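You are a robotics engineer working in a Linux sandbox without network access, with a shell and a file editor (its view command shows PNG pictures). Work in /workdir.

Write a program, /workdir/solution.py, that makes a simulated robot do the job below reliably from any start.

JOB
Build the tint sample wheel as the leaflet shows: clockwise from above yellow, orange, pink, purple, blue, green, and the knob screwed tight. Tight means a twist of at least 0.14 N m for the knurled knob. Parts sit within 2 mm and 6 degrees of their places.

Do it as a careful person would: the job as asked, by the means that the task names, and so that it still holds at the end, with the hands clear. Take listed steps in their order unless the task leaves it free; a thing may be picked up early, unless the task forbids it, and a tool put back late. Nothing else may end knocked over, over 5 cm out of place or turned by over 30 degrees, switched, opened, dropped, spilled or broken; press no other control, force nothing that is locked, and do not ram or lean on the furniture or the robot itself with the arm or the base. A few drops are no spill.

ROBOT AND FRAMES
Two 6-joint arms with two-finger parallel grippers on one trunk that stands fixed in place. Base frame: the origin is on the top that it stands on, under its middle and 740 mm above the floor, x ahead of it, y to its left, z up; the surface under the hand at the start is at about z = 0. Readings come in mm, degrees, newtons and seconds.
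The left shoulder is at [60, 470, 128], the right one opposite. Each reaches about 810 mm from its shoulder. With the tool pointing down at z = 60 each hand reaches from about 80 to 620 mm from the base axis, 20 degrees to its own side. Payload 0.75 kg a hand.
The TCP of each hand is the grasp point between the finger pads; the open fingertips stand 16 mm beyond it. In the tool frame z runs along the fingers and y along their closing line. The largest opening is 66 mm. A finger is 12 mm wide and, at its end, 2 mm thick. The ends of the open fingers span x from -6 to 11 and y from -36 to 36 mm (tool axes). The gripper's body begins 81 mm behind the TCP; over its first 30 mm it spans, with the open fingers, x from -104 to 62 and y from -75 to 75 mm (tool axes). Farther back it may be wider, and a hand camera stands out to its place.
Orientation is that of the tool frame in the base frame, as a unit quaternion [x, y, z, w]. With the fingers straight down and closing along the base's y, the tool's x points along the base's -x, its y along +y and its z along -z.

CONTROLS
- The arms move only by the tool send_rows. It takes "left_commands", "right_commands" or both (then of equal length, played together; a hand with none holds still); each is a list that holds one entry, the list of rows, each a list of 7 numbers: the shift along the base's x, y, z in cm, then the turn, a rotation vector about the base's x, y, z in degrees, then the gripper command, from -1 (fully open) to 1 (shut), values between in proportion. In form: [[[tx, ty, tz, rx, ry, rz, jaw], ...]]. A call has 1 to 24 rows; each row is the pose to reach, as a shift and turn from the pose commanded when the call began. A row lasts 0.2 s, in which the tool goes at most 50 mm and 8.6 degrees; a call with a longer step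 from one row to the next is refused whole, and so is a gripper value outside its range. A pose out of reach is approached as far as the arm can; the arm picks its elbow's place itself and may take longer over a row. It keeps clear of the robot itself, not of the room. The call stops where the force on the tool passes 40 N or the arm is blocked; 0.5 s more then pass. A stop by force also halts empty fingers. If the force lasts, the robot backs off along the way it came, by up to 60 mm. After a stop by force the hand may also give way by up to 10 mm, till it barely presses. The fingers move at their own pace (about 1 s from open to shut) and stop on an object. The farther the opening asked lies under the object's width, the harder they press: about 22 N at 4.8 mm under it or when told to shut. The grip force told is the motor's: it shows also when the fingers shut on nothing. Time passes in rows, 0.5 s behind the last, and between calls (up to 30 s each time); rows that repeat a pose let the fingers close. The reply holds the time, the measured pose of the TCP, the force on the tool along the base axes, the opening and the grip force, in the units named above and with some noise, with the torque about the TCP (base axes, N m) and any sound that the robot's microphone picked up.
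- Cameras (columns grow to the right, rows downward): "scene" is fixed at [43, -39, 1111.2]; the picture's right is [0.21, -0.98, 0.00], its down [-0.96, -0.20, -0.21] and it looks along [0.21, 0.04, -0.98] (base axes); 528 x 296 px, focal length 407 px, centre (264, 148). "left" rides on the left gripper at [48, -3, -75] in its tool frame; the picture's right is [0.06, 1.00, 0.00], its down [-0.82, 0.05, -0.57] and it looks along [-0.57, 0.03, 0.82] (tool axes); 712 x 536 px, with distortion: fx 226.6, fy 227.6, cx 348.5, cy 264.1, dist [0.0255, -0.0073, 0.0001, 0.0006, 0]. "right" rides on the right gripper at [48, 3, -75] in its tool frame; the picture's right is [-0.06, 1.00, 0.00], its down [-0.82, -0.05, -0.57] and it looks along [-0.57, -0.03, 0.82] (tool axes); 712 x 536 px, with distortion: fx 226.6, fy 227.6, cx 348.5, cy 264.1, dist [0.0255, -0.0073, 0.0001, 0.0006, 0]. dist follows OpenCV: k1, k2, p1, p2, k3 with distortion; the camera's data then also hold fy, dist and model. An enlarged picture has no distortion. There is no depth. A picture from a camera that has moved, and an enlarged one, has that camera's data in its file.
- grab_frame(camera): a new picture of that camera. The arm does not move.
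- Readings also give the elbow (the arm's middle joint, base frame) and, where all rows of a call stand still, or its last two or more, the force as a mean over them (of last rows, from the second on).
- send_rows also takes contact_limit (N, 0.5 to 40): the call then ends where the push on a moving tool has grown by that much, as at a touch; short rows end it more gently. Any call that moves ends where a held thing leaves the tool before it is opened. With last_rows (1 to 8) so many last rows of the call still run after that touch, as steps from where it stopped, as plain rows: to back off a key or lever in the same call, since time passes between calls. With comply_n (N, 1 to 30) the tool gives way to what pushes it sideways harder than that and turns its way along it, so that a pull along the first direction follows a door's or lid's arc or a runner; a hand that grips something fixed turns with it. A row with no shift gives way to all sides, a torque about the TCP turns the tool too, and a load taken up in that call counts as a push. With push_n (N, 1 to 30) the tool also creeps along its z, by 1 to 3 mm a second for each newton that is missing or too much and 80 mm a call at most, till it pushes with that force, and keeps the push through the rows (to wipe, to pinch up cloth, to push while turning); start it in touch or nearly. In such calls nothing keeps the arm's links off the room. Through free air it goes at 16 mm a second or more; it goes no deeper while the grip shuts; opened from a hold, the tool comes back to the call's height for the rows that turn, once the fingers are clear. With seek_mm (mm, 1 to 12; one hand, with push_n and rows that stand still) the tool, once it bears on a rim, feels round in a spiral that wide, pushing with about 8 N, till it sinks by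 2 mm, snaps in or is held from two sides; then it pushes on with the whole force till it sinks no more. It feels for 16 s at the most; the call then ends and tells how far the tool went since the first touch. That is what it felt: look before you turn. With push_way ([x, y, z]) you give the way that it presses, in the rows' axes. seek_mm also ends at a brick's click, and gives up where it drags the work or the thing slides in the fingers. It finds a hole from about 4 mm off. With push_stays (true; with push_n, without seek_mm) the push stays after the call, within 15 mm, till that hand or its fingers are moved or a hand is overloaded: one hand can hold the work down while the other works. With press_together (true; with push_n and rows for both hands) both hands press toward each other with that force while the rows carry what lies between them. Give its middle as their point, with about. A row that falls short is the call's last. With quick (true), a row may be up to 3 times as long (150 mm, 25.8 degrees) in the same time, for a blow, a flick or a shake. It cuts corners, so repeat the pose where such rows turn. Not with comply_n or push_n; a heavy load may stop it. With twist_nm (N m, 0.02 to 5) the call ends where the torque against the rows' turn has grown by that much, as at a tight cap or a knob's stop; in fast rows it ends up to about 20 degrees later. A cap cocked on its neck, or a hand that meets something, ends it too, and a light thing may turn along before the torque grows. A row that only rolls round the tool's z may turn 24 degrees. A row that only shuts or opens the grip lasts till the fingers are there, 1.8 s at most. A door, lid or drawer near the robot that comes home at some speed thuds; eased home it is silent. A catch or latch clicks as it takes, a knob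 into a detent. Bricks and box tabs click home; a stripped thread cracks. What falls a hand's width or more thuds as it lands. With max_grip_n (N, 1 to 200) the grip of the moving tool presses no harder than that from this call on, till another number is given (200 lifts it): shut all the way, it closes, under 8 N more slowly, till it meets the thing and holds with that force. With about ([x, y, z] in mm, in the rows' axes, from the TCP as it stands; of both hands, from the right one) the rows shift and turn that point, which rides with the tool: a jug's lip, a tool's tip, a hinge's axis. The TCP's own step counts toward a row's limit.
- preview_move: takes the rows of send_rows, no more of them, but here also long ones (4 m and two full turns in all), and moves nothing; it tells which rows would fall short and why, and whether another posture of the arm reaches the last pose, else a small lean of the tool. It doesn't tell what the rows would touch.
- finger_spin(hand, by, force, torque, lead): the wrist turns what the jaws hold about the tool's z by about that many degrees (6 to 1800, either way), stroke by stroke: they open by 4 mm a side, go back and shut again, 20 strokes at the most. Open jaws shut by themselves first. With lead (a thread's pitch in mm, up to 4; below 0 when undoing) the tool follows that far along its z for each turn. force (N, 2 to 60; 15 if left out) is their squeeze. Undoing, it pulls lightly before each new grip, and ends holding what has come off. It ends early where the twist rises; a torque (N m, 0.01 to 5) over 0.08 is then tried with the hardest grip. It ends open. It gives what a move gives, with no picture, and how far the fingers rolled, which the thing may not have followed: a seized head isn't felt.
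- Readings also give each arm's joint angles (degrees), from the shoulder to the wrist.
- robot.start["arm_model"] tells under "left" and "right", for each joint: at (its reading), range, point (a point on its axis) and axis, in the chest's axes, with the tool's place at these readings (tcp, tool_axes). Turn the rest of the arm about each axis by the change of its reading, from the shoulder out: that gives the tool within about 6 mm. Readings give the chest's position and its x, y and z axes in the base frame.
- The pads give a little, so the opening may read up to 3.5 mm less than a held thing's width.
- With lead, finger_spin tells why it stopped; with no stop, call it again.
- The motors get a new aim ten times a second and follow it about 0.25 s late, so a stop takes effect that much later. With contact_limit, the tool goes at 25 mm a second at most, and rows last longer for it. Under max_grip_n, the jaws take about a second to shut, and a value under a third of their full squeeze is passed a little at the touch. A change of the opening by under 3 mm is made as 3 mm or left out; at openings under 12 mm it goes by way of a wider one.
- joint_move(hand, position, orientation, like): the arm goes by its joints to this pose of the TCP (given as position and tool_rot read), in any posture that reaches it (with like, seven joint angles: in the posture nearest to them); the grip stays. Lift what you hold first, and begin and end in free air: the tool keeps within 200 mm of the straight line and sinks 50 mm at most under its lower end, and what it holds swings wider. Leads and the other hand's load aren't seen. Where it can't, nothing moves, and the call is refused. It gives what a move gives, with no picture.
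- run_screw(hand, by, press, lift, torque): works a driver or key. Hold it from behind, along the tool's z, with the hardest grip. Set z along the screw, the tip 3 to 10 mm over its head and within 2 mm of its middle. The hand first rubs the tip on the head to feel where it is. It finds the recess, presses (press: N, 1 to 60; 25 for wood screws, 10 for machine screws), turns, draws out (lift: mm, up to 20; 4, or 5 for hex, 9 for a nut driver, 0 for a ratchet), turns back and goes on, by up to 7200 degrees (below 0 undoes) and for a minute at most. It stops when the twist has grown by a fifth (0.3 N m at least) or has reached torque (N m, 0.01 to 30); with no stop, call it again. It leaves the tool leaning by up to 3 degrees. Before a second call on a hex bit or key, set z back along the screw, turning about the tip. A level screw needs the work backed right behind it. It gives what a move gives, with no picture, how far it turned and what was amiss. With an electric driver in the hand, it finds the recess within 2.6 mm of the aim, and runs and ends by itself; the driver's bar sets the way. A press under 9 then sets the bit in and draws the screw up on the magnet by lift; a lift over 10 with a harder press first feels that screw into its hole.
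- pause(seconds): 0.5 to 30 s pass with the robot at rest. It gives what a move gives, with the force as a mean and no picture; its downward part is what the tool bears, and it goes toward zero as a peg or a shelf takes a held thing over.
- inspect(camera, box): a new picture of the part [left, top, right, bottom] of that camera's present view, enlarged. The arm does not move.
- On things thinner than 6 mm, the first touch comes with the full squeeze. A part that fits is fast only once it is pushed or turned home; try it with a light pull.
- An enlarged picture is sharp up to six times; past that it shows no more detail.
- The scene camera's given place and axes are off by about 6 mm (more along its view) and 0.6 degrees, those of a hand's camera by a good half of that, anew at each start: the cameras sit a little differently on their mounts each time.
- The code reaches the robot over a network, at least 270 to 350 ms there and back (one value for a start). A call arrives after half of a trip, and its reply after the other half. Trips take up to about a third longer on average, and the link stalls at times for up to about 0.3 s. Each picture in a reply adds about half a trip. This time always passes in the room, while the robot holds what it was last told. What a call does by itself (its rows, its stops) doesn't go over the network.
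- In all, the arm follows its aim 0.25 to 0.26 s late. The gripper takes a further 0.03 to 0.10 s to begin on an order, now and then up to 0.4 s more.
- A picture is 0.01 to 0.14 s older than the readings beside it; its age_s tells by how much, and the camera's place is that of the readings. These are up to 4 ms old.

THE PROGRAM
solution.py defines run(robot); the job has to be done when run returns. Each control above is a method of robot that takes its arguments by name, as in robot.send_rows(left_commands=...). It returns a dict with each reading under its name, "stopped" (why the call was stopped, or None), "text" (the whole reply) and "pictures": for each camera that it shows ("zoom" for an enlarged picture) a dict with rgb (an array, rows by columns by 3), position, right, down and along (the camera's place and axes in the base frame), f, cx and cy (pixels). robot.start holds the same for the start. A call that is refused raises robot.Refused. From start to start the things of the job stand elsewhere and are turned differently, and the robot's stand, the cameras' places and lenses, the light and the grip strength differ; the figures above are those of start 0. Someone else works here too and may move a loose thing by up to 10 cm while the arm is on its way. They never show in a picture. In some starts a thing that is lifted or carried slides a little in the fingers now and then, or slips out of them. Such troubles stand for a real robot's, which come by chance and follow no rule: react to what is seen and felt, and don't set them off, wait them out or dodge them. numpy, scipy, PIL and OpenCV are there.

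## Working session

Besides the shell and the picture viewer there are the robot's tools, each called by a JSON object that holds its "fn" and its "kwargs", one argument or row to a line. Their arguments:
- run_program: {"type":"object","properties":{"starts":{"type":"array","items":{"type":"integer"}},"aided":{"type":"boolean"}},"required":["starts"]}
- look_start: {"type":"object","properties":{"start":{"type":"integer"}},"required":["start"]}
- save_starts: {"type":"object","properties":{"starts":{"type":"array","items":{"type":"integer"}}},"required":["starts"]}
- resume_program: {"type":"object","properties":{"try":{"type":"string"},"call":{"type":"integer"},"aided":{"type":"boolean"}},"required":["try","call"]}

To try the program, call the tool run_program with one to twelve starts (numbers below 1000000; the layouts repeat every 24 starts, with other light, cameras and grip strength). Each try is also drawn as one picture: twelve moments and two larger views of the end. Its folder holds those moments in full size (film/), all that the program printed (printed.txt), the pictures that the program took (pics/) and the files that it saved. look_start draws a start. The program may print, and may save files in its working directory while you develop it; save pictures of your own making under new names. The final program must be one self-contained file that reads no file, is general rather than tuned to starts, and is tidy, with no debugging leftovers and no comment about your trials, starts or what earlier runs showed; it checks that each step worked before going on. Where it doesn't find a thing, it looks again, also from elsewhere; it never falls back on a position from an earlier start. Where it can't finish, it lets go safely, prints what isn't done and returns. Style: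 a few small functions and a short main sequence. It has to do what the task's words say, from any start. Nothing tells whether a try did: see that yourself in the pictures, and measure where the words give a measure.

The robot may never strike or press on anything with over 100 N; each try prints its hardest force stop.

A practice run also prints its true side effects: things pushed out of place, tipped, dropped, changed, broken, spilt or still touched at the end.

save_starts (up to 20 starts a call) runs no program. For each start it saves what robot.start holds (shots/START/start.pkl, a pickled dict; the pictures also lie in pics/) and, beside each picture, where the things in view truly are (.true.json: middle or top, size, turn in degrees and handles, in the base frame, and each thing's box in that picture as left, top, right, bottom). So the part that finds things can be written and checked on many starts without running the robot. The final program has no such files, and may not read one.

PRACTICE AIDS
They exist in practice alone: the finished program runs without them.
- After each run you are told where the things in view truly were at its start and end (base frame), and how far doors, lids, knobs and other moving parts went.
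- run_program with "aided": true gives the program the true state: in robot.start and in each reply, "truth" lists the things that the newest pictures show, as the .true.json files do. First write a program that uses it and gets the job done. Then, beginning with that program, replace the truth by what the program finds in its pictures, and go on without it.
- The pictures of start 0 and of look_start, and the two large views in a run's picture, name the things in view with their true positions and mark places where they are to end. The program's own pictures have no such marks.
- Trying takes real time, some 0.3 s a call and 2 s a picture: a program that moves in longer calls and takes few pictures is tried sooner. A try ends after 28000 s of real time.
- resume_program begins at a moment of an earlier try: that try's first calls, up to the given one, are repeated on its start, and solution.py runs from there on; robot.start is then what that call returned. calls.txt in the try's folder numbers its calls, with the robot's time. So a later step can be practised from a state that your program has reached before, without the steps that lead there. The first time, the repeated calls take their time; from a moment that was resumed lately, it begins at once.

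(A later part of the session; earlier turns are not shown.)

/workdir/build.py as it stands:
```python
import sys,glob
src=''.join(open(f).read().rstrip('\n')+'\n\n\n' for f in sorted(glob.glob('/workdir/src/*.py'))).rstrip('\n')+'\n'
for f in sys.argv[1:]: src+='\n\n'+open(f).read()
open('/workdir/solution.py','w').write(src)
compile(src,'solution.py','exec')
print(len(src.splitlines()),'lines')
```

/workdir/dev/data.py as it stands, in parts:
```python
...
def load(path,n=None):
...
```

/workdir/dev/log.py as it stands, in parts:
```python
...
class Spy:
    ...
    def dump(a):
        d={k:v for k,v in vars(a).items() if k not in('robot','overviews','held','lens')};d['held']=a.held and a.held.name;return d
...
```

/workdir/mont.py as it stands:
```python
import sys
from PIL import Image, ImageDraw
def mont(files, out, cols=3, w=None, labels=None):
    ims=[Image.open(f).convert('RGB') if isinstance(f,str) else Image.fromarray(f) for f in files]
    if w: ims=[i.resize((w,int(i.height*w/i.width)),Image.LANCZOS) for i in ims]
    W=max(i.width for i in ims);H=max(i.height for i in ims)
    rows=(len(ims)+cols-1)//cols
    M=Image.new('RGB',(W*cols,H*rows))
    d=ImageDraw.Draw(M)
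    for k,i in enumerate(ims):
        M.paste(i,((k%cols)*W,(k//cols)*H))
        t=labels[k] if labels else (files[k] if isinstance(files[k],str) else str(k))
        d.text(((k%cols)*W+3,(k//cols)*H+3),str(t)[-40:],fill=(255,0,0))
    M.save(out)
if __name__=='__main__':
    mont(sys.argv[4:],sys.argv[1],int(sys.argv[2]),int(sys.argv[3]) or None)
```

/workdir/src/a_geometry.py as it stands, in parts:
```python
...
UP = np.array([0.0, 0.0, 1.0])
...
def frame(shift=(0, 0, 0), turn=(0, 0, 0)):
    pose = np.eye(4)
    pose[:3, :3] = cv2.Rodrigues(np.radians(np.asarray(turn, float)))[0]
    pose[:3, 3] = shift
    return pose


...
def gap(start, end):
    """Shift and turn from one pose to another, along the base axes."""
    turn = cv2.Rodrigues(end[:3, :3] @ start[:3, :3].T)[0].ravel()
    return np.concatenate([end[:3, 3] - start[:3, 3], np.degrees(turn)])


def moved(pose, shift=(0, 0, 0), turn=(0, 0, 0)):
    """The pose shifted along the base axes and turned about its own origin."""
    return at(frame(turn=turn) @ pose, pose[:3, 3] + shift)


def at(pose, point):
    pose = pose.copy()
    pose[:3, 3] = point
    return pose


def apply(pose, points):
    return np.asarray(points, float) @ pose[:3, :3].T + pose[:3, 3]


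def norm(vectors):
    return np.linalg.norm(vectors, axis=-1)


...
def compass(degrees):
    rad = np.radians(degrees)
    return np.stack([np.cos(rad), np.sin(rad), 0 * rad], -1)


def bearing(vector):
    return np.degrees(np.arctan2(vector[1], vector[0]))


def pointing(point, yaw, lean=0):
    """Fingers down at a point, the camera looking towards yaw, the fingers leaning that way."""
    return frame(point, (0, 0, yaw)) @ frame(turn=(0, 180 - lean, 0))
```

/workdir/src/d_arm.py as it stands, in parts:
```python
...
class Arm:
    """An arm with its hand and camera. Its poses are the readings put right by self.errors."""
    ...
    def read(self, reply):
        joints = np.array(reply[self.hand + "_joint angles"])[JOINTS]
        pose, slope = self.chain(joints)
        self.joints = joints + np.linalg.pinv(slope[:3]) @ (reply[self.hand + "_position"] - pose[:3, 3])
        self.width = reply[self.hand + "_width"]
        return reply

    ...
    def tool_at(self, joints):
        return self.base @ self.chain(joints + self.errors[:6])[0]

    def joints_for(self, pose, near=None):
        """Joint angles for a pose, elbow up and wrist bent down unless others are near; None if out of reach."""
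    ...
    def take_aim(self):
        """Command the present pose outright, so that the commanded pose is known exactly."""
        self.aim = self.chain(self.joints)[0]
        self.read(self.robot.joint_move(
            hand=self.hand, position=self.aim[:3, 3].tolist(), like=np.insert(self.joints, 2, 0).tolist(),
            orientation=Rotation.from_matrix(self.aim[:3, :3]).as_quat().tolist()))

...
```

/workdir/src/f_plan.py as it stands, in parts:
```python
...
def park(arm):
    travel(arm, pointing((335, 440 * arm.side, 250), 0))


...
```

```bash
cd /workdir; sed -n '/> fit right purple/,$p' runs/025_start7/log.txt | grep -E 'locate pur|plan_grasp <|!|TEXT|lower ->|STOP' | cut -c1-260; echo; echo == 8;  grep -E 'locate green|plan_grasp <|!|TEXT|STOP|lower ->' runs/025_start8/log.txt | cut -c1-260 | grep -B4 -A3 -E '!|TEXT'
```

```text
[410]    locate purple lens sup 0.90 n 132 <[ 157.08 -358.14   -0.24] z[ 0.01 -0.01  1.  ]> 
[410] < plan_grasp <[ 162.59 -360.77   23.32] z[-0.31  0.15 -0.94]>
[416] TEXT ["right hand out of reach, approached as far as the arm can: row 1 (row 1: the arm would meet the robot's body; short by 18.0 mm and 2.0 degrees)", "right joints allow a turn about the tool's z of: [10.0, 0.0]"]
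[417]    locate purple lens sup 1.00 n 115 <[ 157.73 -358.68    0.04] z[-0.  0.  1.]> d [ 0.65 -0.54  0.28 -0.76 -0.65 -0.  ]
[418] TEXT ["right hand out of reach, approached as far as the arm can: row 1 (row 1: the arm would meet the robot's body; short by 10.0 mm and 1.0 degrees)", "right joints allow a turn about the tool's z of: [10.0, 0.0]"]
[419] TEXT ["right hand out of reach, approached as far as the arm can: row 1 (row 1: the arm would meet the robot's body; short by 3.0 mm and 1.0 degrees)", "right joints allow a turn about the tool's z of: [10.0, 0.0]"]
[420] TEXT ["right hand out of reach, approached as far as the arm can: row 2 (row 2: the arm would meet the robot's body; short by 4.0 mm and 1.0 degrees)", "right joints allow a turn about the tool's z of: [10.0, 0.0]"]
[422]    lower -> 55.03 tilt [ 0.63 -0.87 -0.53] joints [ 26. -26. 147.  18.  70.  45.]
[422] ! pick Trouble('the fingers met something')
[422] ! fit Trouble('the fingers met something')
[432]    locate purple lens sup 0.92 n 135 <[ 157.02 -358.19   -0.14] z[ 0.01 -0.01  1.  ]> 
[432] < plan_grasp <[ 162.06 -361.65   23.42] z[-0.28  0.19 -0.94]>
[438] TEXT ["right hand out of reach, approached as far as the arm can: row 1 (row 1: the arm would meet the robot's body; short by 19.0 mm and 2.0 degrees)", "right joints allow a turn about the tool's z of: [0.0, 0.0]"]
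[439]    locate purple lens sup 1.00 n 115 <[ 157.73 -358.58   -0.09] z[-0.  0.  1.]> d [ 0.7  -0.38  0.05 -0.71 -0.8  -0.  ]
[440] TEXT ["right hand out of reach, approached as far as the arm can: row 1 (row 1: the arm would meet the robot's body; short by 10.0 mm and 1.0 degrees)", "right joints allow a turn about the tool's z of: [0.0, 0.0]"]
[441] TEXT ["right hand out of reach, approached as far as the arm can: row 2 (row 2: the arm would meet the robot's body; short by 4.0 mm and 1.0 degrees)", "right joints allow a turn about the tool's z of: [0.0, 0.0]"]
[442] TEXT ["right hand out of reach, approached as far as the arm can: row 2 (row 2: the arm would meet the robot's body; short by 5.0 mm and 1.0 degrees)", "right joints allow a turn about the tool's z of: [0.0, 0.0]"]
[443] TEXT ["right hand out of reach, approached as far as the arm can: row 2 (row 2: the arm would meet the robot's body; short by 5.0 mm and 1.0 degrees)", "right joints allow a turn about the tool's z of: [0.0, 0.0]"]
[444] TEXT ["right hand out of reach, approached as far as the arm can: row 2 (row 2: the arm would meet the robot's body; short by 5.0 mm and 1.0 degrees)", "right joints allow a turn about the tool's z of: [0.0, 0.0]"]
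[444]    lower -> 55.74 tilt [ 0.47 -0.51 -0.62] joints [ 24. -27. 148.  19.  69.  51.]
[444] ! pick Trouble('the fingers met something')
[444] ! fit Trouble('the fingers met something')
[454]    locate purple lens sup 0.92 n 135 <[ 157.09 -358.43    0.17] z[ 0.01 -0.01  1.  ]> 
[454] < plan_grasp <[ 162.06 -361.99   23.73] z[-0.28  0.2  -0.94]>
[460] TEXT ["right hand out of reach, approached as far as the arm can: row 1 (row 1: the arm would meet the robot's body; short by 19.0 mm and 2.0 degrees)", "right joints allow a turn about the tool's z of: [0.0, 0.0]"]
[461]    locate purple lens sup 1.00 n 115 <[ 157.25 -358.74   -0.02] z[ 0.02 -0.    1.  ]> d [ 0.15 -0.31 -0.19 -0.47  0.32  0.01]
[462] TEXT ["right hand out of reach, approached as far as the arm can: row 1 (row 1: the arm would meet the robot's body; short by 12.0 mm and 1.0 degrees)", "right joints allow a turn about the tool's z of: [0.0, 0.0]"]
[463] TEXT ["right hand out of reach, approached as far as the arm can: row 1 (row 1: the arm would meet the robot's body; short by 4.0 mm and 1.0 degrees)", "right joints allow a turn about the tool's z of: [0.0, 0.0]"]
[464] TEXT ["right hand out of reach, approached as far as the arm can: row 2 (row 2: the arm would meet the robot's body; short by 5.0 mm and 1.0 degrees)", "right joints allow a turn about the tool's z of: [0.0, 0.0]"]
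[465] TEXT ["right hand out of reach, approached as far as the arm can: row 2 (row 2: the arm would meet the robot's body; short by 4.0 mm and 1.0 degrees)", "right joints allow a turn about the tool's z of: [0.0, 0.0]"]
[466] TEXT ["right hand out of reach, approached as far as the arm can: row 2 (row 2: the arm would meet the robot's body; short by 5.0 mm and 1.0 degrees)", "right joints allow a turn about the tool's z of: [0.0, 0.0]"]
[467] TEXT ["right hand out of reach, approached as far as the arm can: row 2 (row 2: the arm would meet the robot's body; short by 4.0 mm and 1.0 degrees)", "right joints allow a turn about the tool's z of: [0.0, 0.0]"]
[468] TEXT ["right hand out of reach, approached as far as the arm can: row 2 (row 2: the arm would meet the robot's body; short by 4.0 mm and 1.0 degrees)", "right joints allow a turn about the tool's z of: [0.0, 0.0]"]
[468]    lower -> 56.48 tilt [ 0.43 -0.51 -0.24] joints [ 23. -28. 148.  19.  70.  51.]
[468] ! pick Trouble('the fingers met something')
[468] ! fit Trouble('the fingers met something')
[478]    locate purple lens sup 0.94 n 138 <[ 157.08 -358.24   -0.1 ] z[ 0.01 -0.01  1.  ]> 
[478] < plan_grasp <[ 163.19 -358.11   23.46] z[-0.34 -0.01 -0.94]>
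[484] TEXT ["right hand out of reach, approached as far as the arm can: row 1 (row 1: the arm would meet the robot's body; short by 6.0 mm and 1.0 degrees)", "right joints allow a turn about the tool's z of: [0.0, -110.0]"]
[485]    locate purple lens sup 1.00 n 115 <[ 157.67 -358.65   -0.14] z[-0.01 -0.01  1.  ]> d [ 0.59 -0.41 -0.04 -0.12 -1.38 -0.01]
[486] TEXT ["right hand out of reach, approached as far as the arm can: row 1 (row 1: the arm would meet the robot's body; short by 14.0 mm and 1.0 degrees)", "right joints allow a turn about the tool's z of: [0.0, -100.0]"]
[487] TEXT ["right hand out of reach, approached as far as the arm can: row 2 (row 2: the arm would meet the robot's body; short by 4.0 mm and 1.0 degrees)", "right joints allow a turn about the tool's z of: [0.0, -100.0]"]
[489] TEXT ["right hand out of reach, approached as far as the arm can: row 2 (row 2: the arm would meet the robot's body; short by 3.0 mm and 0.0 degrees)", "right joints allow a turn about the tool's z of: [0.0, -100.0]"]
[491] TEXT ["right hand out of reach, approached as far as the arm can: row 3 (row 3: the arm would meet the robot's body; short by 3.0 mm and 0.0 degrees)", "right joints allow a turn about the tool's z of: [0.0, -100.0]"]
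[495]    lower -> 38.88 tilt [ 0.01 -0.19 -0.02] joints [ 33. -18. 145.  12.  70.  27.]
[495] ! pick Trouble('the fingers met something')
[495] ! fit Trouble('the fingers met something')
[520] ! find Trouble('it was not found')
[520] ! fit Trouble('it was not found')
[529]    locate purple lens sup 0.94 n 137 <[ 157.3  -358.51   -0.15] z[ 0.01 -0.01  1.  ]> 
[529] < plan_grasp <[ 162.39 -361.89   23.41] z[-0.29  0.19 -0.94]>
[535] TEXT ["right hand out of reach, approached as far as the arm can: row 6 (row 6: the arm would meet the robot's body; short by 6.0 mm and 0.0 degrees)", "right joints allow a turn about the tool's z of: [0.0, 0.0]"]
[536] TEXT ["right hand out of reach, approached as far as the arm can: row 1 (row 1: the arm would meet the robot's body; short by 17.0 mm and 1.0 degrees)", "right joints allow a turn about the tool's z of: [0.0, 0.0]"]
[537]    locate purple lens sup 1.00 n 115 <[ 157.27 -358.48   -0.07] z[ 0.02 -0.01  1.  ]> d [-0.03  0.04  0.09 -0.01  0.79  0.01]
[538] TEXT ["right hand out of reach, approached as far as the arm can: row 1 (row 1: the arm would meet the robot's body; short by 10.0 mm and 1.0 degrees)", "right joints allow a turn about the tool's z of: [0.0, 0.0]"]
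[539] TEXT ["right hand out of reach, approached as far as the arm can: row 1 (row 1: the arm would meet the robot's body; short by 3.0 mm and 1.0 degrees)", "right joints allow a turn about the tool's z of: [0.0, 0.0]"]
[540] TEXT ["right hand out of reach, approached as far as the arm can: row 2 (row 2: the arm would meet the robot's body; short by 4.0 mm and 1.0 degrees)", "right joints allow a turn about the tool's z of: [0.0, 0.0]"]
[541] TEXT ["right hand out of reach, approached as far as the arm can: row 2 (row 2: the arm would meet the robot's body; short by 5.0 mm and 1.0 degrees)", "right joints allow a turn about the tool's z of: [0.0, 0.0]"]
[542] TEXT ["right hand out of reach, approached as far as the arm can: row 2 (row 2: the arm would meet the robot's body; short by 6.0 mm and 1.0 degrees)", "right joints allow a turn about the tool's z of: [0.0, 0.0]"]
[542]    lower -> 54.25 tilt [ 0.06 -0.18 -0.29] joints [ 24. -26. 148.  19.  69.  50.]
[542] ! pick Trouble('the fingers met something')
[542] ! fit Trouble('the fingers met something')
[565] ! find Trouble('it was not found')
[565] ! fit Trouble('it was not found')
[574]    locate purple lens sup 0.93 n 136 <[ 157.09 -358.17   -0.2 ] z[ 0.01 -0.01  1.  ]> 
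[574] < plan_grasp <[ 163.19 -357.8    23.36] z[-0.34 -0.02 -0.94]>
[581]    locate purple lens sup 1.00 n 115 <[ 158.   -358.51    0.15] z[-0.03 -0.01  1.  ]> d [ 0.91 -0.34  0.35 -0.19 -1.97 -0.02]
[584] TEXT ["right hand out of reach, approached as far as the arm can: row 2 (row 2: the arm would meet the robot's body; short by 4.0 mm and 1.0 degrees)", "right joints allow a turn about the tool's z of: [0.0, -90.0]"]
[591] TEXT ["right hand out of reach, approached as far as the arm can: row 3 (row 3: the arm would meet the robot's body; short by 3.0 mm and 0.0 degrees)", "right joints allow a turn about the tool's z of: [0.0, -90.0]"]
[593]    lower -> 8.86 tilt [-0.8   2.01  0.63] joints [ 34. -10. 146.  12.  64.  23.]
[593] ! pick Trouble('the fingers met something')
[593] ! fit Trouble('the fingers met something')

== 8
[91]    lower -> -0.44 tilt [-0.33 -0.45 -0.1 ] joints [59. 37. 60. -2. 66.  7.]
[100] < plan_grasp <[373.54 282.61  42.29] z[ 0.26 -0.22 -0.94]>
[112]    lower -> 0.26 tilt [ 0.33  0.19 -0.62] joints [ 26.   5. 125.  10.  36. -21.]
[114] STOPPED send_rows stopped in row 7 (left hand): the held thing left the tool; the commanded pose is now the measured one [38.9, -471.9, 433.0] [340.6, -441.4, 250.2] [380.8, 287.5, 132.1]
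[114] ! pick Trouble('stopped in row 7 (left hand): the held thing left the tool; the commanded pose is now the measured one')
[114] ! fit Trouble('stopped in row 7 (left hand): the held thing left the tool; the commanded pose is now the measured one')
[120] < plan_grasp <[371.76 283.96  42.19] z[ 0.28 -0.21 -0.94]>
[132]    lower -> -0.61 tilt [ 0.5   0.71 -0.66] joints [ 27.   4. 125.   8.  36. -16.]
[148]    lower -> -3.25 tilt [ 0.28 -0.34 -0.18] joints [58. 38. 57.  1. 69. -2.]
--
[295]    lower -> 0.63 tilt [-0.32 -0.4   0.09] joints [ 47.  20. 102.  -5.  61. -39.]
[308]    lower -> -0.71 tilt [-0.09  0.01 -0.19] joints [ 63.  29.  86. -16.  36.  29.]
[319]    locate green lens sup 0.94 n 138 <[ 165.35 -349.15   -0.83] z[0.01 0.   1.  ]> 
[319] < plan_grasp <[ 166.15 -350.31   24.44] z[-0.19  0.28 -0.94]>
[324] TEXT ["right hand out of reach, approached as far as the arm can: row 1 (row 1: the arm would meet the robot's body; short by 14.0 mm and 2.0 degrees)", "right joints allow a turn about the tool's z of: [280.0, -60.0]"]
[325]    locate green lens sup 0.93 n 137 <[ 165.68 -348.65   -1.02] z[-0.   -0.01  1.  ]> d [ 0.33  0.5  -0.19  0.44 -0.44 -0.  ]
[326] TEXT ["right hand out of reach, approached as far as the arm can: row 1 (row 1: the arm would meet the robot's body; short by 10.0 mm and 1.0 degrees)", "right joints allow a turn about the tool's z of: [280.0, -60.0]"]
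[330]    lower -> 51.20 tilt [ 0.6  -0.52 -0.59] joints [  24.  -31.  151.   22.   63. -110.]
[330] ! pick Trouble('the fingers met something')
[330] ! fit Trouble('the fingers met something')
[338]    locate green lens sup 0.93 n 136 <[ 165.36 -349.17   -0.77] z[ 0. -0.  1.]> 
[338] < plan_grasp <[ 166.19 -350.31   24.5 ] z[-0.2   0.28 -0.94]>
[343] TEXT ["right hand out of reach, approached as far as the arm can: row 1 (row 1: the arm would meet the robot's body; short by 12.0 mm and 1.0 degrees)", "right joints allow a turn about the tool's z of: [280.0, -60.0]"]
[344]    locate green lens sup 0.94 n 137 <[ 165.68 -348.68   -0.88] z[-0.   -0.01  1.  ]> d [ 0.32  0.49 -0.1   0.33 -0.07 -0.  ]
[345] TEXT ["right hand out of reach, approached as far as the arm can: row 1 (row 1: the arm would meet the robot's body; short by 10.0 mm and 1.0 degrees)", "right joints allow a turn about the tool's z of: [280.0, -60.0]"]
[349]    lower -> 50.21 tilt [ 0.71 -0.47  0.09] joints [  24.  -30.  151.   22.   63. -112.]
[349] ! pick Trouble('the fingers met something')
[349] ! fit Trouble('the fingers met something')
[357]    locate green lens sup 0.94 n 138 <[ 165.67 -348.8    -0.73] z[ 0. -0.  1.]> 
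[357] < plan_grasp <[ 166.47 -349.97   24.55] z[-0.19  0.28 -0.94]>
[362] TEXT ["right hand out of reach, approached as far as the arm can: row 1 (row 1: the arm would meet the robot's body; short by 12.0 mm and 1.0 degrees)", "right joints allow a turn about the tool's z of: [280.0, -60.0]"]
[363]    locate green lens sup 0.95 n 138 <[ 165.79 -348.72   -0.91] z[-0.   -0.01  1.  ]> d [ 0.11  0.08 -0.18  0.33 -0.12 -0.  ]
[364] TEXT ["right hand out of reach, approached as far as the arm can: row 1 (row 1: the arm would meet the robot's body; short by 10.0 mm and 1.0 degrees)", "right joints allow a turn about the tool's z of: [280.0, -60.0]"]
[369]    lower -> 49.88 tilt [ 0.4  -0.76 -0.08] joints [  24.  -31.  151.   22.   63. -110.]
[369] ! pick Trouble('the fingers met something')
[369] ! fit Trouble('the fingers met something')
[379]    locate green lens sup 0.93 n 136 <[ 165.82 -348.81   -0.86] z[-0.   -0.01  1.  ]> 
[379] < plan_grasp <[ 164.77 -342.79   22.7 ] z[ 0.06 -0.34 -0.94]>
[385]    locate green lens sup 1.00 n 115 <[ 165.93 -349.51   -1.11] z[0.02 0.02 1.  ]> d [ 0.11 -0.7  -0.25 -1.74  0.92  0.01]
--
[440] < plan_grasp <[ 423.16 -257.48   35.59] z[ 0.3   0.17 -0.94]>
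[450]    lower -> 0.38 tilt [ 0.08  1.1  -0.56] joints [ 30.  12. 116.   0.  32.   1.]
[465]    lower -> -0.12 tilt [-0.2  -0.14  0.22] joints [56. 21. 86. -2. 52.  5.]
[475] < plan_grasp <[ 425.02 -350.09   36.85] z[ 0.17 -0.01 -0.98]>
[480] ! pick Trouble('it is no longer where it was')
[480] ! fit Trouble('it is no longer where it was')
[486] < plan_grasp <[ 424.64 -347.49   35.62] z[ 0.  0. -1.]>
[497]    lower -> -0.25 tilt [-0.64  0.13  0.4 ] joints [ 19.  15. 109.  -1.  55. -64.]
[509]    lower -> 0.36 tilt [ 0.57 -0.07 -0.27] joints [54. 33. 67.  3. 77. -5.]
```

```bash
cd /workdir; for s in 7 8 10; do grep -B9 "pick Trouble('it is no" runs/025_start$s/log.txt | grep -E 'locate' | cut -c1-160; grep -A14 "pick Trouble('it is no" runs/025_start$s/log.txt | grep -E 'locate [^S]' | cut -c1-160; echo; done; cat runs/02[35]_start*/log.txt | awk '/> find /{f=1} /> pick|> is_seated|> find_stand|> insert/{f=0} f&&/locate/{for(i=1;i<=NF;i++) if($i=="sup") print $(i+1), $(i-1)}' | sort -n | awk '$1>0.3 && $1<0.85' | tr '\n' ';'
```

```text
[104]    locate spacer sleeve sup 0.48 n 49 <[122.47   7.85   9.96] z[ 0.99 -0.09 -0.05]> 
[107]    locate spacer sleeve sup 0.65 n 66 <[184.54 152.62  12.7 ] z[-1.   -0.02 -0.04]> 
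[112]    locate spacer sleeve sup 0.00 n 0 None 
[281]    locate yellow lens sup 0.90 n 132 <[ 294.83 -395.47   11.29] z[-0.01 -0.    1.  ]> 
[286]    locate yellow lens sup 0.00 n 0 None 
[119]    locate spacer sleeve sup 0.00 n 0 None 
[123]    locate spacer sleeve sup 0.14 n 14 <[173.85 178.95   4.72] z[-0.36 -0.57  0.74]> 
[137]    locate spacer sleeve sup 0.38 n 38 <[318.65 428.21   6.18] z[0.45 0.38 0.81]> 
[142]    locate spacer sleeve sup 0.98 n 100 <[100.76   9.24  10.41] z[ 1.   -0.08  0.01]> 
[294]    locate yellow lens sup 0.06 n 9 <[ 300.21 -415.77    4.1 ] z[0.02 0.11 0.99]> 
[298]    locate yellow lens sup 0.00 n 0 None 
[310]    locate yellow lens sup 0.93 n 137 <[ 246.48 -312.3    11.51] z[ 0.   -0.02  1.  ]> 

[475]    locate nylon washer sup 0.92 n 77 <[ 424.47 -350.05   18.91] z[-0.   -0.01  1.  ]> 
[480]    locate nylon washer sup 0.64 n 45 <[ 425.37 -350.34   17.76] z[-0.31  0.01  0.95]> d [  0.9   -0.3   -1.15  -1.04 -18.27  -0.24]
[486]    locate nylon washer sup 0.88 n 75 <[ 424.38 -349.97   18.82] z[-0.   -0.01  1.  ]> 

[62]    locate spacer sleeve sup 0.91 n 85 <[241.04 262.95  32.7 ] z[-0.01 -0.01 -1.  ]> 
[67]    locate spacer sleeve sup 0.00 n 0 None 
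[75]    locate spacer sleeve sup 0.98 n 91 <[240.62 263.08  33.99] z[ 0.   -0.01 -1.  ]> 

0.31 disc;0.31 sleeve;0.37 knob;0.38 sleeve;0.40 knob;0.48 knob;0.48 sleeve;0.56 knob;0.60 knob;0.62 knob;0.64 disc;0.65 sleeve;0.71 disc;0.75 disc;0.77 disc;0.78 disc;0.78 lens;0.78 lens;0.79 lens;0.79 lens;0.80 disc;0.81 disc;0.81 disc;0.81 knob;0.81 lens;0.81 lens;0.82 disc;0.82 lens;0.82 lens;0.82 lens;0.84 disc;0.84 disc;
```

```bash
cd /workdir/runs; python3 ../mont.py /tmp/m.png 4 400 025_start3/v421_find.jpg 025_start3/v427_pick.jpg 025_start3/v499_find.jpg 025_start7/v104_find.jpg 025_start7/v107_find.jpg 025_start7/v112_pick.jpg 025_start7/v286_pick.jpg 025_start8/v475_find.jpg 025_start8/v480_pick.jpg 025_start10/v062_find.jpg 025_start10/v067_pick.jpg $(grep -l 'locate keeper disc sup 0.64' 02[35]_start*/log.txt | head -1 | xargs -I{} sh -c 'd=$(dirname {}); n=$(grep "locate keeper disc sup 0.64" {} | head -1 | sed "s/\[\([0-9]*\)\].*/\1/"); ls $d/v$n*'); sed -n '/> fit left spacer/,/< fit/p' 025_start7/log.txt | grep -v '\]        \[' | cut -c1-170 | head -70
```

```text
[51] > fit left spacer sleeve
[51] > is_seated left spacer sleeve
[51] < is_seated False
[51] > find left spacer sleeve
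[62]    locate spacer sleeve sup 0.86 n 89 <[144.18 167.7    9.64] z[ 1.   -0.03 -0.02]> 
[62] > pick left spacer sleeve view
[62] > plan_grasp left spacer sleeve view 41.80
[62] < plan_grasp <[144.38 167.69  17.92] z[ 0.49 -0.01 -0.87]>
[63]    open_to 41.80 -> 41.9
[68]    locate spacer sleeve sup 1.00 n 56 <[143.3  167.98  10.94] z[ 1.   -0.03 -0.  ]> d [-0.88  0.28  1.29 -0.02 -0.6   0.04]
[75]    lower -> 0.10 tilt [ 0.16  0.28 -0.09] joints [ 94.   7. 130. -40.  50. -61.]
[76]    open_to 0.00 -> 22.7
[77] > measure_load left spacer sleeve
[78]    locate spacer sleeve sup 1.00 n 82 <[163.87 166.8  129.04] z[-1.    0.03  0.01]> d [-1.29 -0.09  2.94  0.01  0.31 -0.5 ]
[78] > set_down left spacer sleeve
[84] TEXT ["left hand out of reach, approached as far as the arm can: row 4 (row 4: the arm would meet the robot's body; short by 14.0 mm and 0.0 degrees)", "left joints 
[85] TEXT ["left hand out of reach, approached as far as the arm can: row 1 (row 1: the arm would meet the robot's body; short by 15.0 mm and 2.0 degrees)", "left joints 
[86] TEXT ["left hand out of reach, approached as far as the arm can: row 2 (row 2: the arm would meet the robot's body; short by 4.0 mm and 1.0 degrees)", "left joints a
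[99]    lower -> 24.58 tilt [-0.25  0.11 -5.43] joints [ 96.  30.  93. -50.  67. 115.]
[99] > release left spacer sleeve
[100]    open_to 33.80 -> 33.6
[101] > is_seated left spacer sleeve
[101] < is_seated False
[101] > find left spacer sleeve
[104]    locate spacer sleeve sup 0.48 n 49 <[122.47   7.85   9.96] z[ 0.99 -0.09 -0.05]> 
[107]    locate spacer sleeve sup 0.65 n 66 <[184.54 152.62  12.7 ] z[-1.   -0.02 -0.04]> 
[107] > pick left spacer sleeve view
[107] > plan_grasp left spacer sleeve view 41.80
[107] < plan_grasp <[162.29 152.13  20.04] z[ 0.54  0.01 -0.84]>
[108]    open_to 41.80 -> 41.6
[112]    locate spacer sleeve sup 0.00 n 0 None 
[112] ! pick Trouble('it is no longer where it was')
[112] ! fit Trouble('it is no longer where it was')
[112] > back_off right
[112] > back_off left
[113] > find_stand left
[116]    locate STAND sup 0.89 n 228 <[310.23 -46.36  -0.06] z[-0.  0.  1.]> d [-0.14  0.11 -0.06 -0.09 -0.07 -0.  ]
[116] > fit left spacer sleeve
[116] > is_seated left spacer sleeve
[116] < is_seated False
[116] > find left spacer sleeve
[119]    locate spacer sleeve sup 0.00 n 0 None 
[123]    locate spacer sleeve sup 0.14 n 14 <[173.85 178.95   4.72] z[-0.36 -0.57  0.74]> 
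[137]    locate spacer sleeve sup 0.38 n 38 <[318.65 428.21   6.18] z[0.45 0.38 0.81]> 
[142]    locate spacer sleeve sup 0.98 n 100 <[100.76   9.24  10.41] z[ 1.   -0.08  0.01]> 
[142] > pick left spacer sleeve view
[142] > plan_grasp left spacer sleeve view 41.80
[142] < plan_grasp <[112.63   8.33  21.51] z[ 0.01 -0.   -1.  ]>
[143]    open_to 41.80 -> 41.6
[148]    locate spacer sleeve sup 0.90 n 92 <[101.46   9.11  10.53] z[ 1.   -0.09 -0.01]> d [ 0.69 -0.12  0.12  0.08  1.02 -0.74]
[154]    lower -> -1.02 tilt [0.4  0.3  0.47] joints [84. 29. 89. -2. 62. 81.]
[155]    open_to 0.00 -> 22.7
[156] > measure_load left spacer sleeve
[157]    locate spacer sleeve sup 0.95 n 76 <[123.68   7.93 126.74] z[-1.    0.06  0.02]> d [0.66 1.79 3.04 0.07 0.53 1.53]
[157] > set_down left spacer sleeve
[169]    lower -> 0.27 tilt [0.02 0.97 1.26] joints [ 75.  21. 101.  -1.  56.  31.]
[169] > release left spacer sleeve
[170]    open_to 33.80 -> 33.6
[171] > is_seated left spacer sleeve
[171] < is_seated False
[171] > find left spacer sleeve
[174]    locate spacer sleeve sup 0.99 n 101 <[181.09  58.19  10.87] z[-0.71  0.7  -0.  ]> 
[174] > pick left spacer sleeve view
[174] > plan_grasp left spacer sleeve view 41.80
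[174] < plan_grasp <[166.55  72.57  20.38] z[ 0.5  -0.5  -0.71]>
[175]    open_to 41.80 -> 41.6
[180]    locate spacer sleeve sup 0.91 n 87 <[181.22  58.13  11.52] z[-0.71  0.7  -0.01]> d [ 0.13 -0.06  0.66 -0.38 -0.38 -0.02]
[183]    lower -> -1.96 tilt [-0.08  0.96  0.26] joints [ 89.  13. 132. -90.  29. 125.]
[184]    open_to 0.00 -> 22.7
[185] > measure_load left spacer sleeve
```

View /tmp/m.png

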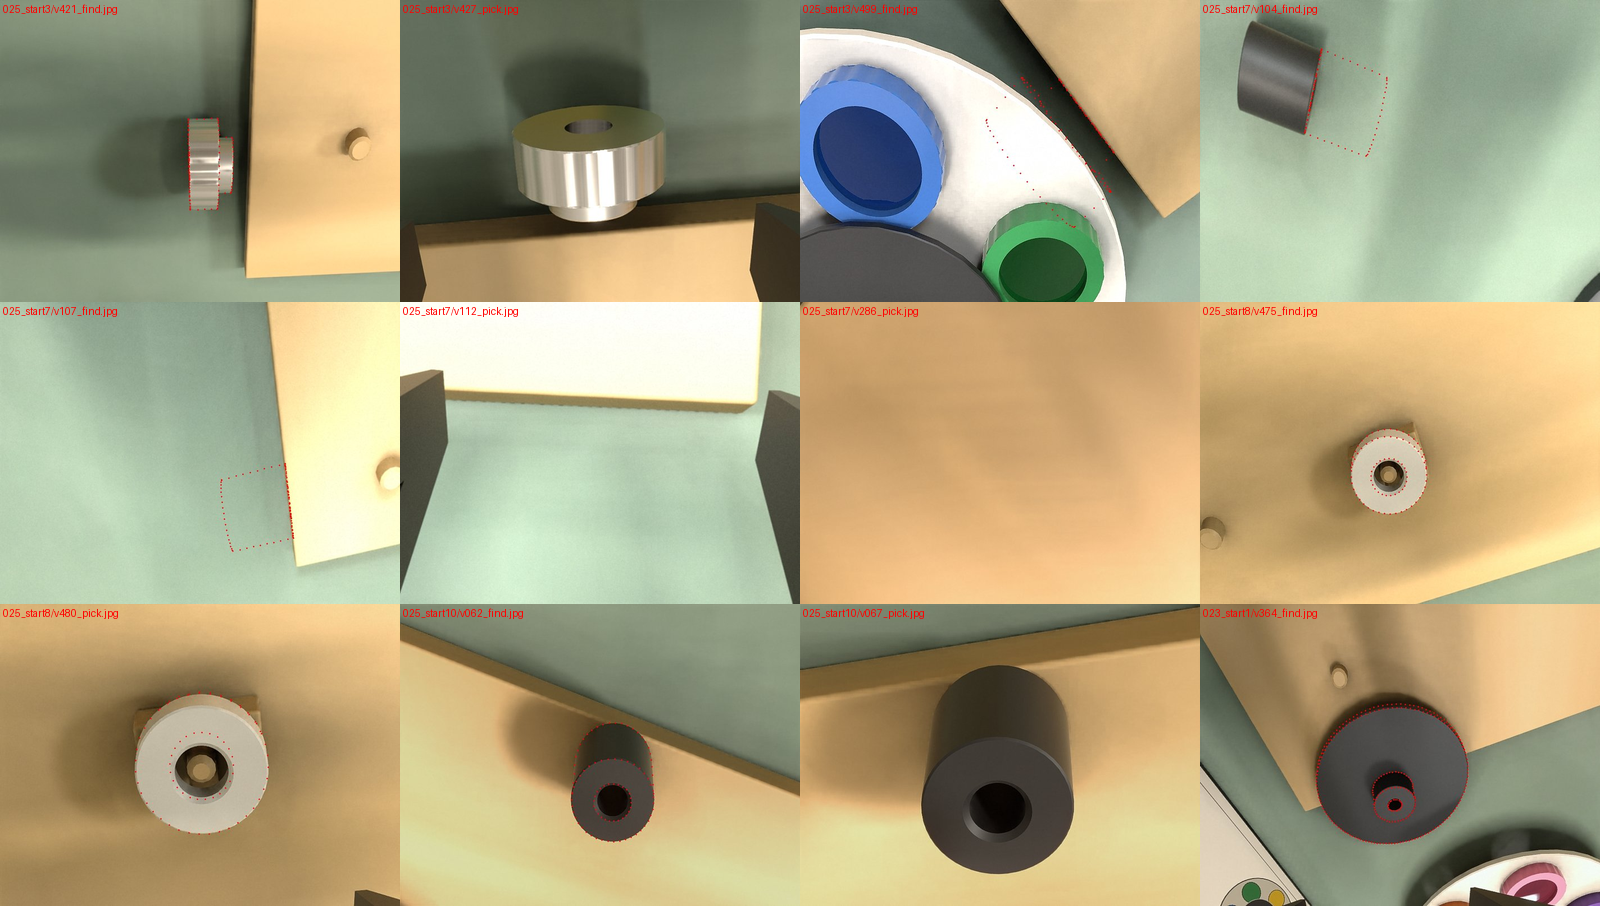

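```bash
cd /workdir; cat > dev/p1.py <<'EOF'
import re
def run(robot):
    arm=Arm(robot,'right');arm.take_aim()
    park(arm)
    out=[]
    rng=np.random.default_rng(1)
    shown=0
    for target,name in((arm.shoulder*[1,1,0],'base'),(np.zeros(3),'trunk')):
      for i in range(500):
        if name=='base': b=rng.uniform(-10,85)
        else: b=rng.uniform(-50,20)
        z=rng.uniform(15,150)
        outer=target+270*compass(b)+z*UP
        lean=rng.choice([0,0,10,20,30,45]);lw=rng.uniform(0,360)
        R=frame(turn=lean*compass(lw))@pointing((0,0,0),bearing(outer-arm.shoulder)+rng.uniform(-150,150))
        p1=at(R,outer);p2=at(R,target+40*compass(b)+z*UP)
        j=arm.joints_for(p1)
        if j is None or (j<arm.limits[:,0]+3).any() or (j>arm.limits[:,1]-3).any(): continue
        mid=arm.tool_at((arm.joints+j)/2)
        steps=[gap(arm.aim,p) for p in(mid,p1,p2)]
        rows=[[*(s[:3]/10).tolist(),*s[3:].tolist(),-1.0] for s in steps]
        try: r=robot.preview_move(right_commands=[rows])
        except robot.Refused as e: print('refused',e);continue
        if shown<3: shown+=1;print({k:v for k,v in r.items()})
        out.append((name,p1,p2,r['text']))
    pickle.dump(out,open('prev.pkl','wb'))
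EOF
python3 build.py dev/log.py dev/p1.py
```

```text
1230 lines
```

{"fn": "resume_program", "kwargs": {
  "try": "025_start7",
  "call": 0
}}

```text
refused: call: 1 to 596 in that try
```

{"fn": "run_program", "kwargs": {
  "starts": [7],
  "aided": true
}}

```text
start 7: the program ran to its end; ended at 319 s after 939 calls; force stops 0; side effects: none; picture: runs/026_start7/film.png
truly, at the start (base frame, mm): spacer sleeve middle [152.0, 168.0, 12.0], turned 89.0 degrees; lens wheel middle [316.0, 372.0, 21.0], turned 56.0 degrees; yellow sample lens middle [295.0, -394.0, 21.0], turned -71.0 degrees; orange sample lens middle [118.0, -250.0, 9.0], turned 127.0 degrees; pink sample lens middle [439.0, -431.0, 15.0], turned -172.0 degrees; purple sample lens middle [158.0, -358.0, 9.0], turned 164.0 degrees; blue sample lens middle [290.0, -232.0, 21.0], turned -89.0 degrees; green sample lens middle [222.0, -228.0, 21.0], turned 114.0 degrees; keeper disc middle [393.0, -190.0, 20.0], turned 139.0 degrees; nylon washer middle [382.0, -334.0, 22.0], turned -89.0 degrees; knurled knob middle [421.0, -308.0, 20.0], turned -13.0 degrees; right tint wheel parts board middle [311.0, -310.0, 12.0], turned -89.0 degrees; left tint wheel parts board middle [304.0, 254.0, 12.0], turned -88.0 degrees; wheel foot middle [309.0, -45.0, 45.0], turned -90.0 degrees
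truly, at the end (base frame, mm): spacer sleeve middle [152.0, 168.0, 12.0], turned 89.0 degrees; lens wheel middle [316.0, 372.0, 21.0], turned 56.0 degrees; yellow sample lens middle [295.0, -394.0, 21.0], turned -71.0 degrees; orange sample lens middle [118.0, -250.0, 9.0], turned 127.0 degrees; pink sample lens middle [439.0, -431.0, 15.0], turned -172.0 degrees; purple sample lens middle [158.0, -358.0, 9.0], turned 164.0 degrees; blue sample lens middle [290.0, -232.0, 21.0], turned -89.0 degrees; green sample lens middle [222.0, -228.0, 21.0], turned 114.0 degrees; keeper disc middle [393.0, -190.0, 20.0], turned 139.0 degrees; nylon washer middle [382.0, -334.0, 22.0], turned -89.0 degrees; knurled knob middle [421.0, -308.0, 20.0], turned -13.0 degrees; right tint wheel parts board middle [311.0, -310.0, 12.0], turned -89.0 degrees; left tint wheel parts board middle [304.0, 254.0, 12.0], turned -88.0 degrees
0, 23.0], 'yaw': -89.0, 'tilt': 0, 'foot_top_z': [0.0, 23.0]}, {'name': 'left tint wheel parts board', 'centre': [304.0, 254.0, 12.0], 'size': [250.0, 250.0, 24.0], 'yaw': -88.0, 'tilt': 0, 'foot_top_z': [0.0, 24.0]}], 'pictures': {}}
{'stopped': None, 'text': "right hand would fall short: row 3 (row 3: the arm would meet the robot's body; short by 42.0 mm and 0.0 degrees; no clear posture reaches the last pose from here)", 'right hand would fall short': "row 3 (row 3: the arm would meet the robot's body; short by 42.0 mm and 0.0 degrees; no clear posture reaches the last pose from here)", 'truth': [{'name': 'spacer sleeve', 'centre': [152.0, 168.0, 12.0], 'size': [24.0, 24.0, 22.0], 'yaw': 89.0, 'tilt': 90, 'foot_top_z': [-5.0, 28.0]}, {'name': 'lens wheel', 'centre': [316.0, 372.0, 21.0], 'size': [184.0, 184.0, 18.0], 'yaw': 56.0, 'tilt': 4, 'foot_top_z':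 [3.0, 39.0]}, {'name': 'yellow sample lens', 'centre': [295.0, -394.0, 21.0], 'size': [43.0, 43.0, 17.0], 'yaw': -71.0, 'tilt': 0, 'foot_top_z': [12.0, 29.0]}, {'name': 'orange sample lens', 'centre': [118.0, -250.0, 9.0], 'size': [43.0, 43.0, 17.0], 'yaw': 127.0, 'tilt': 0, 'foot_top_z': [0.0, 17.0]}, {'name': 'pink sample lens', 'centre': [439.0, -431.0, 15.0], 'size': [43.0, 43.0, 17.0], 'yaw': -172.0, 'tilt': 27, 'foot_top_z': [-6.0, 37.0]}, {'name': 'purple sample lens', 'centre': [158.0, -358.0, 9.0], 'size': [43.0, 43.0, 17.0], 'yaw': 164.0, 'tilt': 0, 'foot_top_z': [0.0, 17.0]}, {'name': 'blue sample lens', 'centre': [290.0, -232.0, 21.0], 'size': [43.0, 43.0, 17.0], 'yaw': -89.0, 'tilt': 0, 'foot_top_z': [12.0, 29.0]}, {'name': 'green sample lens', 'centre': [222.0, -228.0, 21.0], 'size': [43.0, 43.0, 17.0], 'yaw': 114.0, 'tilt': 0, 'foot_top_z': [12.0, 29.0]}, {'name': 'keeper disc', 'centre': [393.0, -190.0, 20.0], 'size': [96.0, 96.0, 16.0], 'yaw': 139.0, 'tilt': 0, 'foot_top_z': [12.0, 28.0]}, {'name': 'nylon washer', 'centre': [382.0, -334.0, 22.0], 'size': [22.0, 22.0, 5.0], 'yaw': -89.0, 'tilt': 0, 'foot_top_z': [19.0, 24.0]}, {'name': 'knurled knob', 'centre': [421.0, -308.0, 20.0], 'size': [28.0, 28.0, 15.0], 'yaw': -13.0, 'tilt': 0, 'foot_top_z': [12.0, 27.0]}, {'name': 'right tint wheel parts board', 'centre': [311.0, -310.0, 12.0], 'size': [250.0, 250.0, 23.0], 'yaw': -89.0, 'tilt': 0, 'foot_top_z': [0.0, 23.0]}, {'name': 'left tint wheel parts board', 'centre': [304.0, 254.0, 12.0], 'size': [250.0, 250.0, 24.0], 'yaw': -88.0, 'tilt': 0, 'foot_top_z': [0.0, 24.0]}], 'pictures': {}}
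```

```bash
cd /workdir; mkdir -p off; cat > off/common.py <<'EOF'
import glob,pickle,sys,re
import numpy as np
np.set_printoptions(precision=2,suppress=True,linewidth=200)
exec(''.join(open(f).read()+'\n\n' for f in sorted(glob.glob('/workdir/src/*.py'))))
def arms(start):
    class R: pass
    r=R();r.start=pickle.load(open(f'/workdir/shots/{start}/start.pkl','rb'))
    return Arm(r,'left'),Arm(r,'right')
EOF
cat > off/prev.py <<'EOF'
exec(open('/workdir/off/common.py').read())
import collections
left,arm=arms(7)
D=pickle.load(open('/workdir/runs/026_start7/prev.pkl','rb'))
print(collections.Counter(re.sub(r'[\d.]+(?= mm| deg)','',t)[:150] for _,_,_,t in D).most_common(12))
B=[]
for name,p1,p2,t in D:
    m=re.match(r"right hand would fall short: row 3 \(row 3: the arm would meet the robot's body; short by ([\d.]+) mm and ([\d.]+)",t)
    if m and float(m[2])<3:
        d=p1[:3,3]-p2[:3,3];p=moved(p2,d/norm(d)*float(m[1]))
        B.append((name,p,arm.joints_for(p)))
pickle.dump(B,open('/tmp/B.pkl','wb'))
for name in('base','trunk'):
    b=[x for x in B if x[0]==name and x[2] is not None];print(name,len(b))
    c=arm.shoulder*[1,1,0] if name=='base' else np.zeros(3)
    for _,p,j in sorted(b,key=lambda x:x[1][2,3])[::len(b)//28]:
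        r=lambda q:np.array([norm((apply(p,q)-c)[:2]),apply(p,q)[2]]).round()
        print(r([0,0,0]),'cam',r([48,0,-75]),'body',r([0,0,-96]),'wrist',r([0,0,-200]),j.round(), round(bearing(inv(p)[:3,:3]@((c-p[:3,3])*[1,1,0]))))
print(arm.pivots,arm.axes,arm.zero,arm.limits,arm.home)
EOF
python3 off/prev.py
```

```text
[("right hand would fall short: row 3 (row 3: the arm would meet the robot's body; short by  mm and  degrees; no clear posture reaches the last pose from", 789), ('right hand would fall short: row 2, 3 (row 2: joint 6 at its end (1 is at the shoulder); short by  mm and  degrees; no clear posture reaches the last ', 81), ('every row is in reach', 43), ('right hand would fall short: row 3 (row 3: joint 6 at its end (1 is at the shoulder); short by  mm and  degrees; no clear posture reaches the last pos', 8), ('right hand would fall short: row 2, 3 (row 2: joint 6 at its end (1 is at the shoulder); short by  mm and  degrees; another posture of the arm reaches', 8), ('right hand would fall short: row 3 (row 3: joint 5 at its end (1 is at the shoulder); short by  mm and  degrees; no clear posture reaches the last pos', 3), ("right hand would fall short: row 3 (row 3: the arm can't take that pose from this posture; short by  mm and  degrees; no clear posture reaches the las", 1), ("right hand would fall short: row 3 (row 3: the arm would meet the robot's body; short by  mm and  degrees; another posture of the arm reaches the last", 1), ('right hand would fall short: row 3 (row 3: joint 4, 6 at its end (1 is at the shoulder); short by  mm and  degrees; no clear posture reaches the last ', 1), ('right hand would fall short: row 3 (row 3: joint 4 at its end (1 is at the shoulder); short by  mm and  degrees; no clear posture reaches the last pos', 1)]
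base 461
[162.  15.] cam [165. 100.] body [190. 105.] wrist [221. 203.] [ 12.  -6. 146.  10.  59.  46.] -65
[146.  22.] cam [124. 101.] body [162. 117.] wrist [179. 219.] [ 62. -17. 153.   3.  54. -41.] 36
[182.  25.] cam [200. 100.] body [182. 121.] wrist [182. 225.] [ 39. -18. 151.   0.  46. 105.] -105
[151.  31.] cam [216.  90.] body [195. 114.] wrist [244. 204.] [ 12.  -2. 141.   9.  70. 116.] -136
[161.  34.] cam [180. 118.] body [178. 124.] wrist [202. 222.] [ 79. -13. 148. -16.  60. -68.] 97
[173.  37.] cam [151. 112.] body [173. 133.] wrist [173. 237.] [ 68. -22. 152.   0.  50.  55.] -55
[181.  42.] cam [164. 109.] body [169. 137.] wrist [156. 239.] [ 13. -26. 154. -10.  46.  86.] -71
[173.  44.] cam [196. 119.] body [173. 140.] wrist [173. 244.] [ 13. -23. 151.   0.  52. 112.] -112
[168.  48.] cam [144. 123.] body [168. 144.] wrist [168. 248.] [ 82. -25. 151.  -0.  54. -53.] 53
[162.  53.] cam [169. 109.] body [173. 143.] wrist [191. 241.] [  47.  -19.  148.   18.   63. -104.] 73
[138.  58.] cam [159. 112.] body [193. 126.] wrist [259. 200.] [ 33.   1. 139. -15.  84.  74.] -35
[153.  64.] cam [134. 143.] body [169. 159.] wrist [187. 261.] [ 61. -23. 147.  -2.  66.  43.] -40
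[152.  68.] cam [165. 155.] body [189. 151.] wrist [234. 241.] [-21. -10. 140.  13.  78.  43.] -71
[164.  74.] cam [181. 149.] body [164. 170.] wrist [164. 274.] [  24.  -30.  149.   -0.   61. -104.] 104
[177.  78.] cam [101. 124.] body [136. 146.] wrist [122. 219.] [ 53. -31. 162. -50.  66.  46.] 25
[158.  82.] cam [181. 157.] body [158. 178.] wrist [158. 282.] [  42.  -33.  149.   -0.   64. -111.] 111
[156.  87.] cam [139. 162.] body [156. 183.] wrist [156. 287.] [ 49. -34. 148.   0.  66.  61.] -61
[106.  93.] cam [168. 157.] body [162. 161.] wrist [229. 234.] [  9. -10. 142.  13.  92.  85.] -125
[147.  98.] cam [110. 173.] body [155. 166.] wrist [192. 240.] [ 29. -19. 148.  33.  84. -15.] -44
[102. 103.] cam [ 55. 178.] body [102. 199.] wrist [102. 303.] [ 45. -50. 152.  -0.  78. -10.] 10
[106. 107.] cam [103. 155.] body [141. 175.] wrist [199. 248.] [ 38. -18. 146. -21.  93.  75.] -20
[ 93. 109.] cam [ 62. 184.] body [ 93. 205.] wrist [ 93. 309.] [ 62. -53. 152.   0.  81.  37.] -37
[142. 115.] cam [107. 172.] body [ 94. 198.] wrist [ 43. 288.] [ 45. -68. 160.  -8.  60.  88.] -76
[143. 121.] cam [ 61. 148.] body [ 92. 189.] wrist [ 77. 262.] [111. -55. 162. -43.  88.  73.] -2
[111. 126.] cam [ 47. 168.] body [ 74. 209.] wrist [ 58. 299.] [ 11. -64. 157.  30.  90. -79.] 18
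[ 88. 130.] cam [109. 212.] body [ 81. 225.] wrist [ 78. 327.] [ 59. -58. 150.  10.  87.  95.] -119
[ 80. 137.] cam [ 75. 212.] body [ 80. 233.] wrist [ 80. 337.] [ 79. -57. 148.  -0.  89. -66.] 66
[ 65. 142.] cam [ 85. 217.] body [ 65. 238.] wrist [ 65. 342.] [ 21. -61. 148.   0.  93.  97.] -97
[ 66. 146.] cam [ 80. 221.] body [ 66. 242.] wrist [ 66. 346.] [ 45. -61. 147.  -0.  94. -87.] 87
trunk 329
[107.  15.] cam [88. 90.] body [107. 111.] wrist [107. 215.] [ 84.  27.  94.   0.  59. 153.] -54
[85. 19.] cam [151.  60.] body [125. 102.] wrist [174. 192.] [ 78.  18. 115.  41.  32. -70.] 128
[150.  22.] cam [80. 42.] body [87. 90.] wrist [ 41. 163.] [ 99.  31.  99. -40.  79. 121.] 38
[102.  25.] cam [124.  69.] body [123. 108.] wrist [159. 198.] [ 94.  10. 126. -40.  22.  92.] 73
[104.  30.] cam [138.  98.] body [101. 124.] wrist [101. 227.] [ 89.  17. 107.  -9.  49.  -0.] 125
[80. 31.] cam [ 47. 106.] body [ 80. 127.] wrist [ 80. 231.] [88. 33. 79.  0. 68. 40.] 32
[129.  34.] cam [51. 77.] body [ 84. 118.] wrist [ 41. 208.] [ 92.  33.  86. -20.  85. 123.] 3
[69. 39.] cam [ 95. 115.] body [134. 106.] wrist [207. 180.] [ 72.  31.  95.  46.  73. 102.] -18
[133.  43.] cam [94. 86.] body [ 94. 126.] wrist [ 65. 216.] [ 90.  25.  97. -33.  41.  42.] 58
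[73. 46.] cam [100. 120.] body [121. 130.] wrist [172. 220.] [ 76.  29.  88.  31.  72. 135.] -58
[76. 49.] cam [ 22. 115.] body [ 59. 143.] wrist [ 41. 246.] [ 93.  25.  90. -10.  69. 137.] -17
[95. 53.] cam [107. 128.] body [ 95. 149.] wrist [ 95. 253.] [86. 29. 82. -0. 69. -9.] 91
[52. 56.] cam [137.  77.] body [120. 124.] wrist [193. 197.] [  74.   21.  108.   56.   58. -136.] -153
[81. 60.] cam [ 78. 149.] body [122. 144.] wrist [170. 234.] [76. 24. 94. 30. 74. 60.] 45
[82. 64.] cam [ 65. 119.] body [ 76. 154.] wrist [ 85. 251.] [ 88.  33.  75.   1.  92. 157.] -42
[76. 69.] cam [ 59. 144.] body [ 76. 165.] wrist [ 76. 269.] [88. 26. 85.  0. 70. 41.] 51
[80. 71.] cam [ 90. 141.] body [ 92. 166.] wrist [106. 268.] [ 87.  15. 102.   4.  54.  43.] 69
[44. 77.] cam [ 90. 152.] body [ 44. 173.] wrist [ 44. 277.] [ 94.  21.  91.  -0.  68. -19.] 157
[63. 81.] cam [ 24. 156.] body [ 63. 177.] wrist [ 63. 281.] [ 92.  18.  95.   0.  68. 118.] 19
[86. 85.] cam [101. 105.] body [ 98. 153.] wrist [149. 227.] [ 94.   7. 123. -65.  17.  91.] 70
[79. 90.] cam [ 83. 165.] body [ 79. 186.] wrist [ 79. 290.] [88. 28. 77.  0. 76.  1.] 77
[153.  97.] cam [169. 162.] body [118. 165.] wrist [118. 239.] [ 85.  39.  68. -10. 117. -83.] -167
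[ 90. 103.] cam [ 38. 148.] body [ 42. 186.] wrist [ 12. 277.] [ 98.  29.  77. -20.  96. 172.] -38
[ 72. 108.] cam [100. 183.] body [ 72. 204.] wrist [ 72. 308.] [89. 19. 88.  0. 73.  4.] 111
[113. 113.] cam [ 29. 139.] body [ 50. 181.] wrist [ 42. 255.] [ 96.  36.  69. -22. 114. 115.] 15
[ 51. 116.] cam [ 44. 191.] body [ 51. 212.] wrist [ 51. 316.] [91. 21. 83.  0. 76. 57.] 52
[ 89. 120.] cam [ 20. 164.] body [ 41. 203.] wrist [ 14. 293.] [ 98.  24.  83. -31.  69. 114.] -21
[ 64. 128.] cam [ 31. 193.] body [ 65. 218.] wrist [ 83. 316.] [102.  10.  98. -21.  67. 153.] 6
[ 54. 136.] cam [109. 202.] body [ 70. 231.] wrist [ 87. 333.] [ 88.  15.  89.  10.  74. -94.] -141
[ 89. 143.] cam [135. 218.] body [ 89. 239.] wrist [ 89. 343.] [ 89.  12.  91.  -0.  77. -68.] -162
[[  60.  -469.8   79.9]
 [  60.  -469.8  127.9]
 [   9.1 -488.1  429. ]
 [ 193.4 -421.8  469.4]
 [ 285.5 -388.6  489.7]
 [ 283.7 -389.2  385. ]] [[ 0.    0.    1.  ]
 [-0.34  0.94  0.  ]
 [-0.34  0.94  0.  ]
 [ 0.92  0.33  0.2 ]
 [-0.34  0.94 -0.  ]
 [-0.02 -0.01 -1.  ]] [ 19.81 -21.41  99.74  -0.01 102.72  19.64] [[-175.  175.]
 [-104.   70.]
 [   2.  178.]
 [-175.  175.]
 [-105.  126.]
 [-175.  175.]] [[  -1.     -0.     -0.02  282.2 ]
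 [  -0.      1.     -0.01 -389.9 ]
 [   0.02   -0.01   -1.    290.  ]
 [   0.      0.      0.      1.  ]]
```

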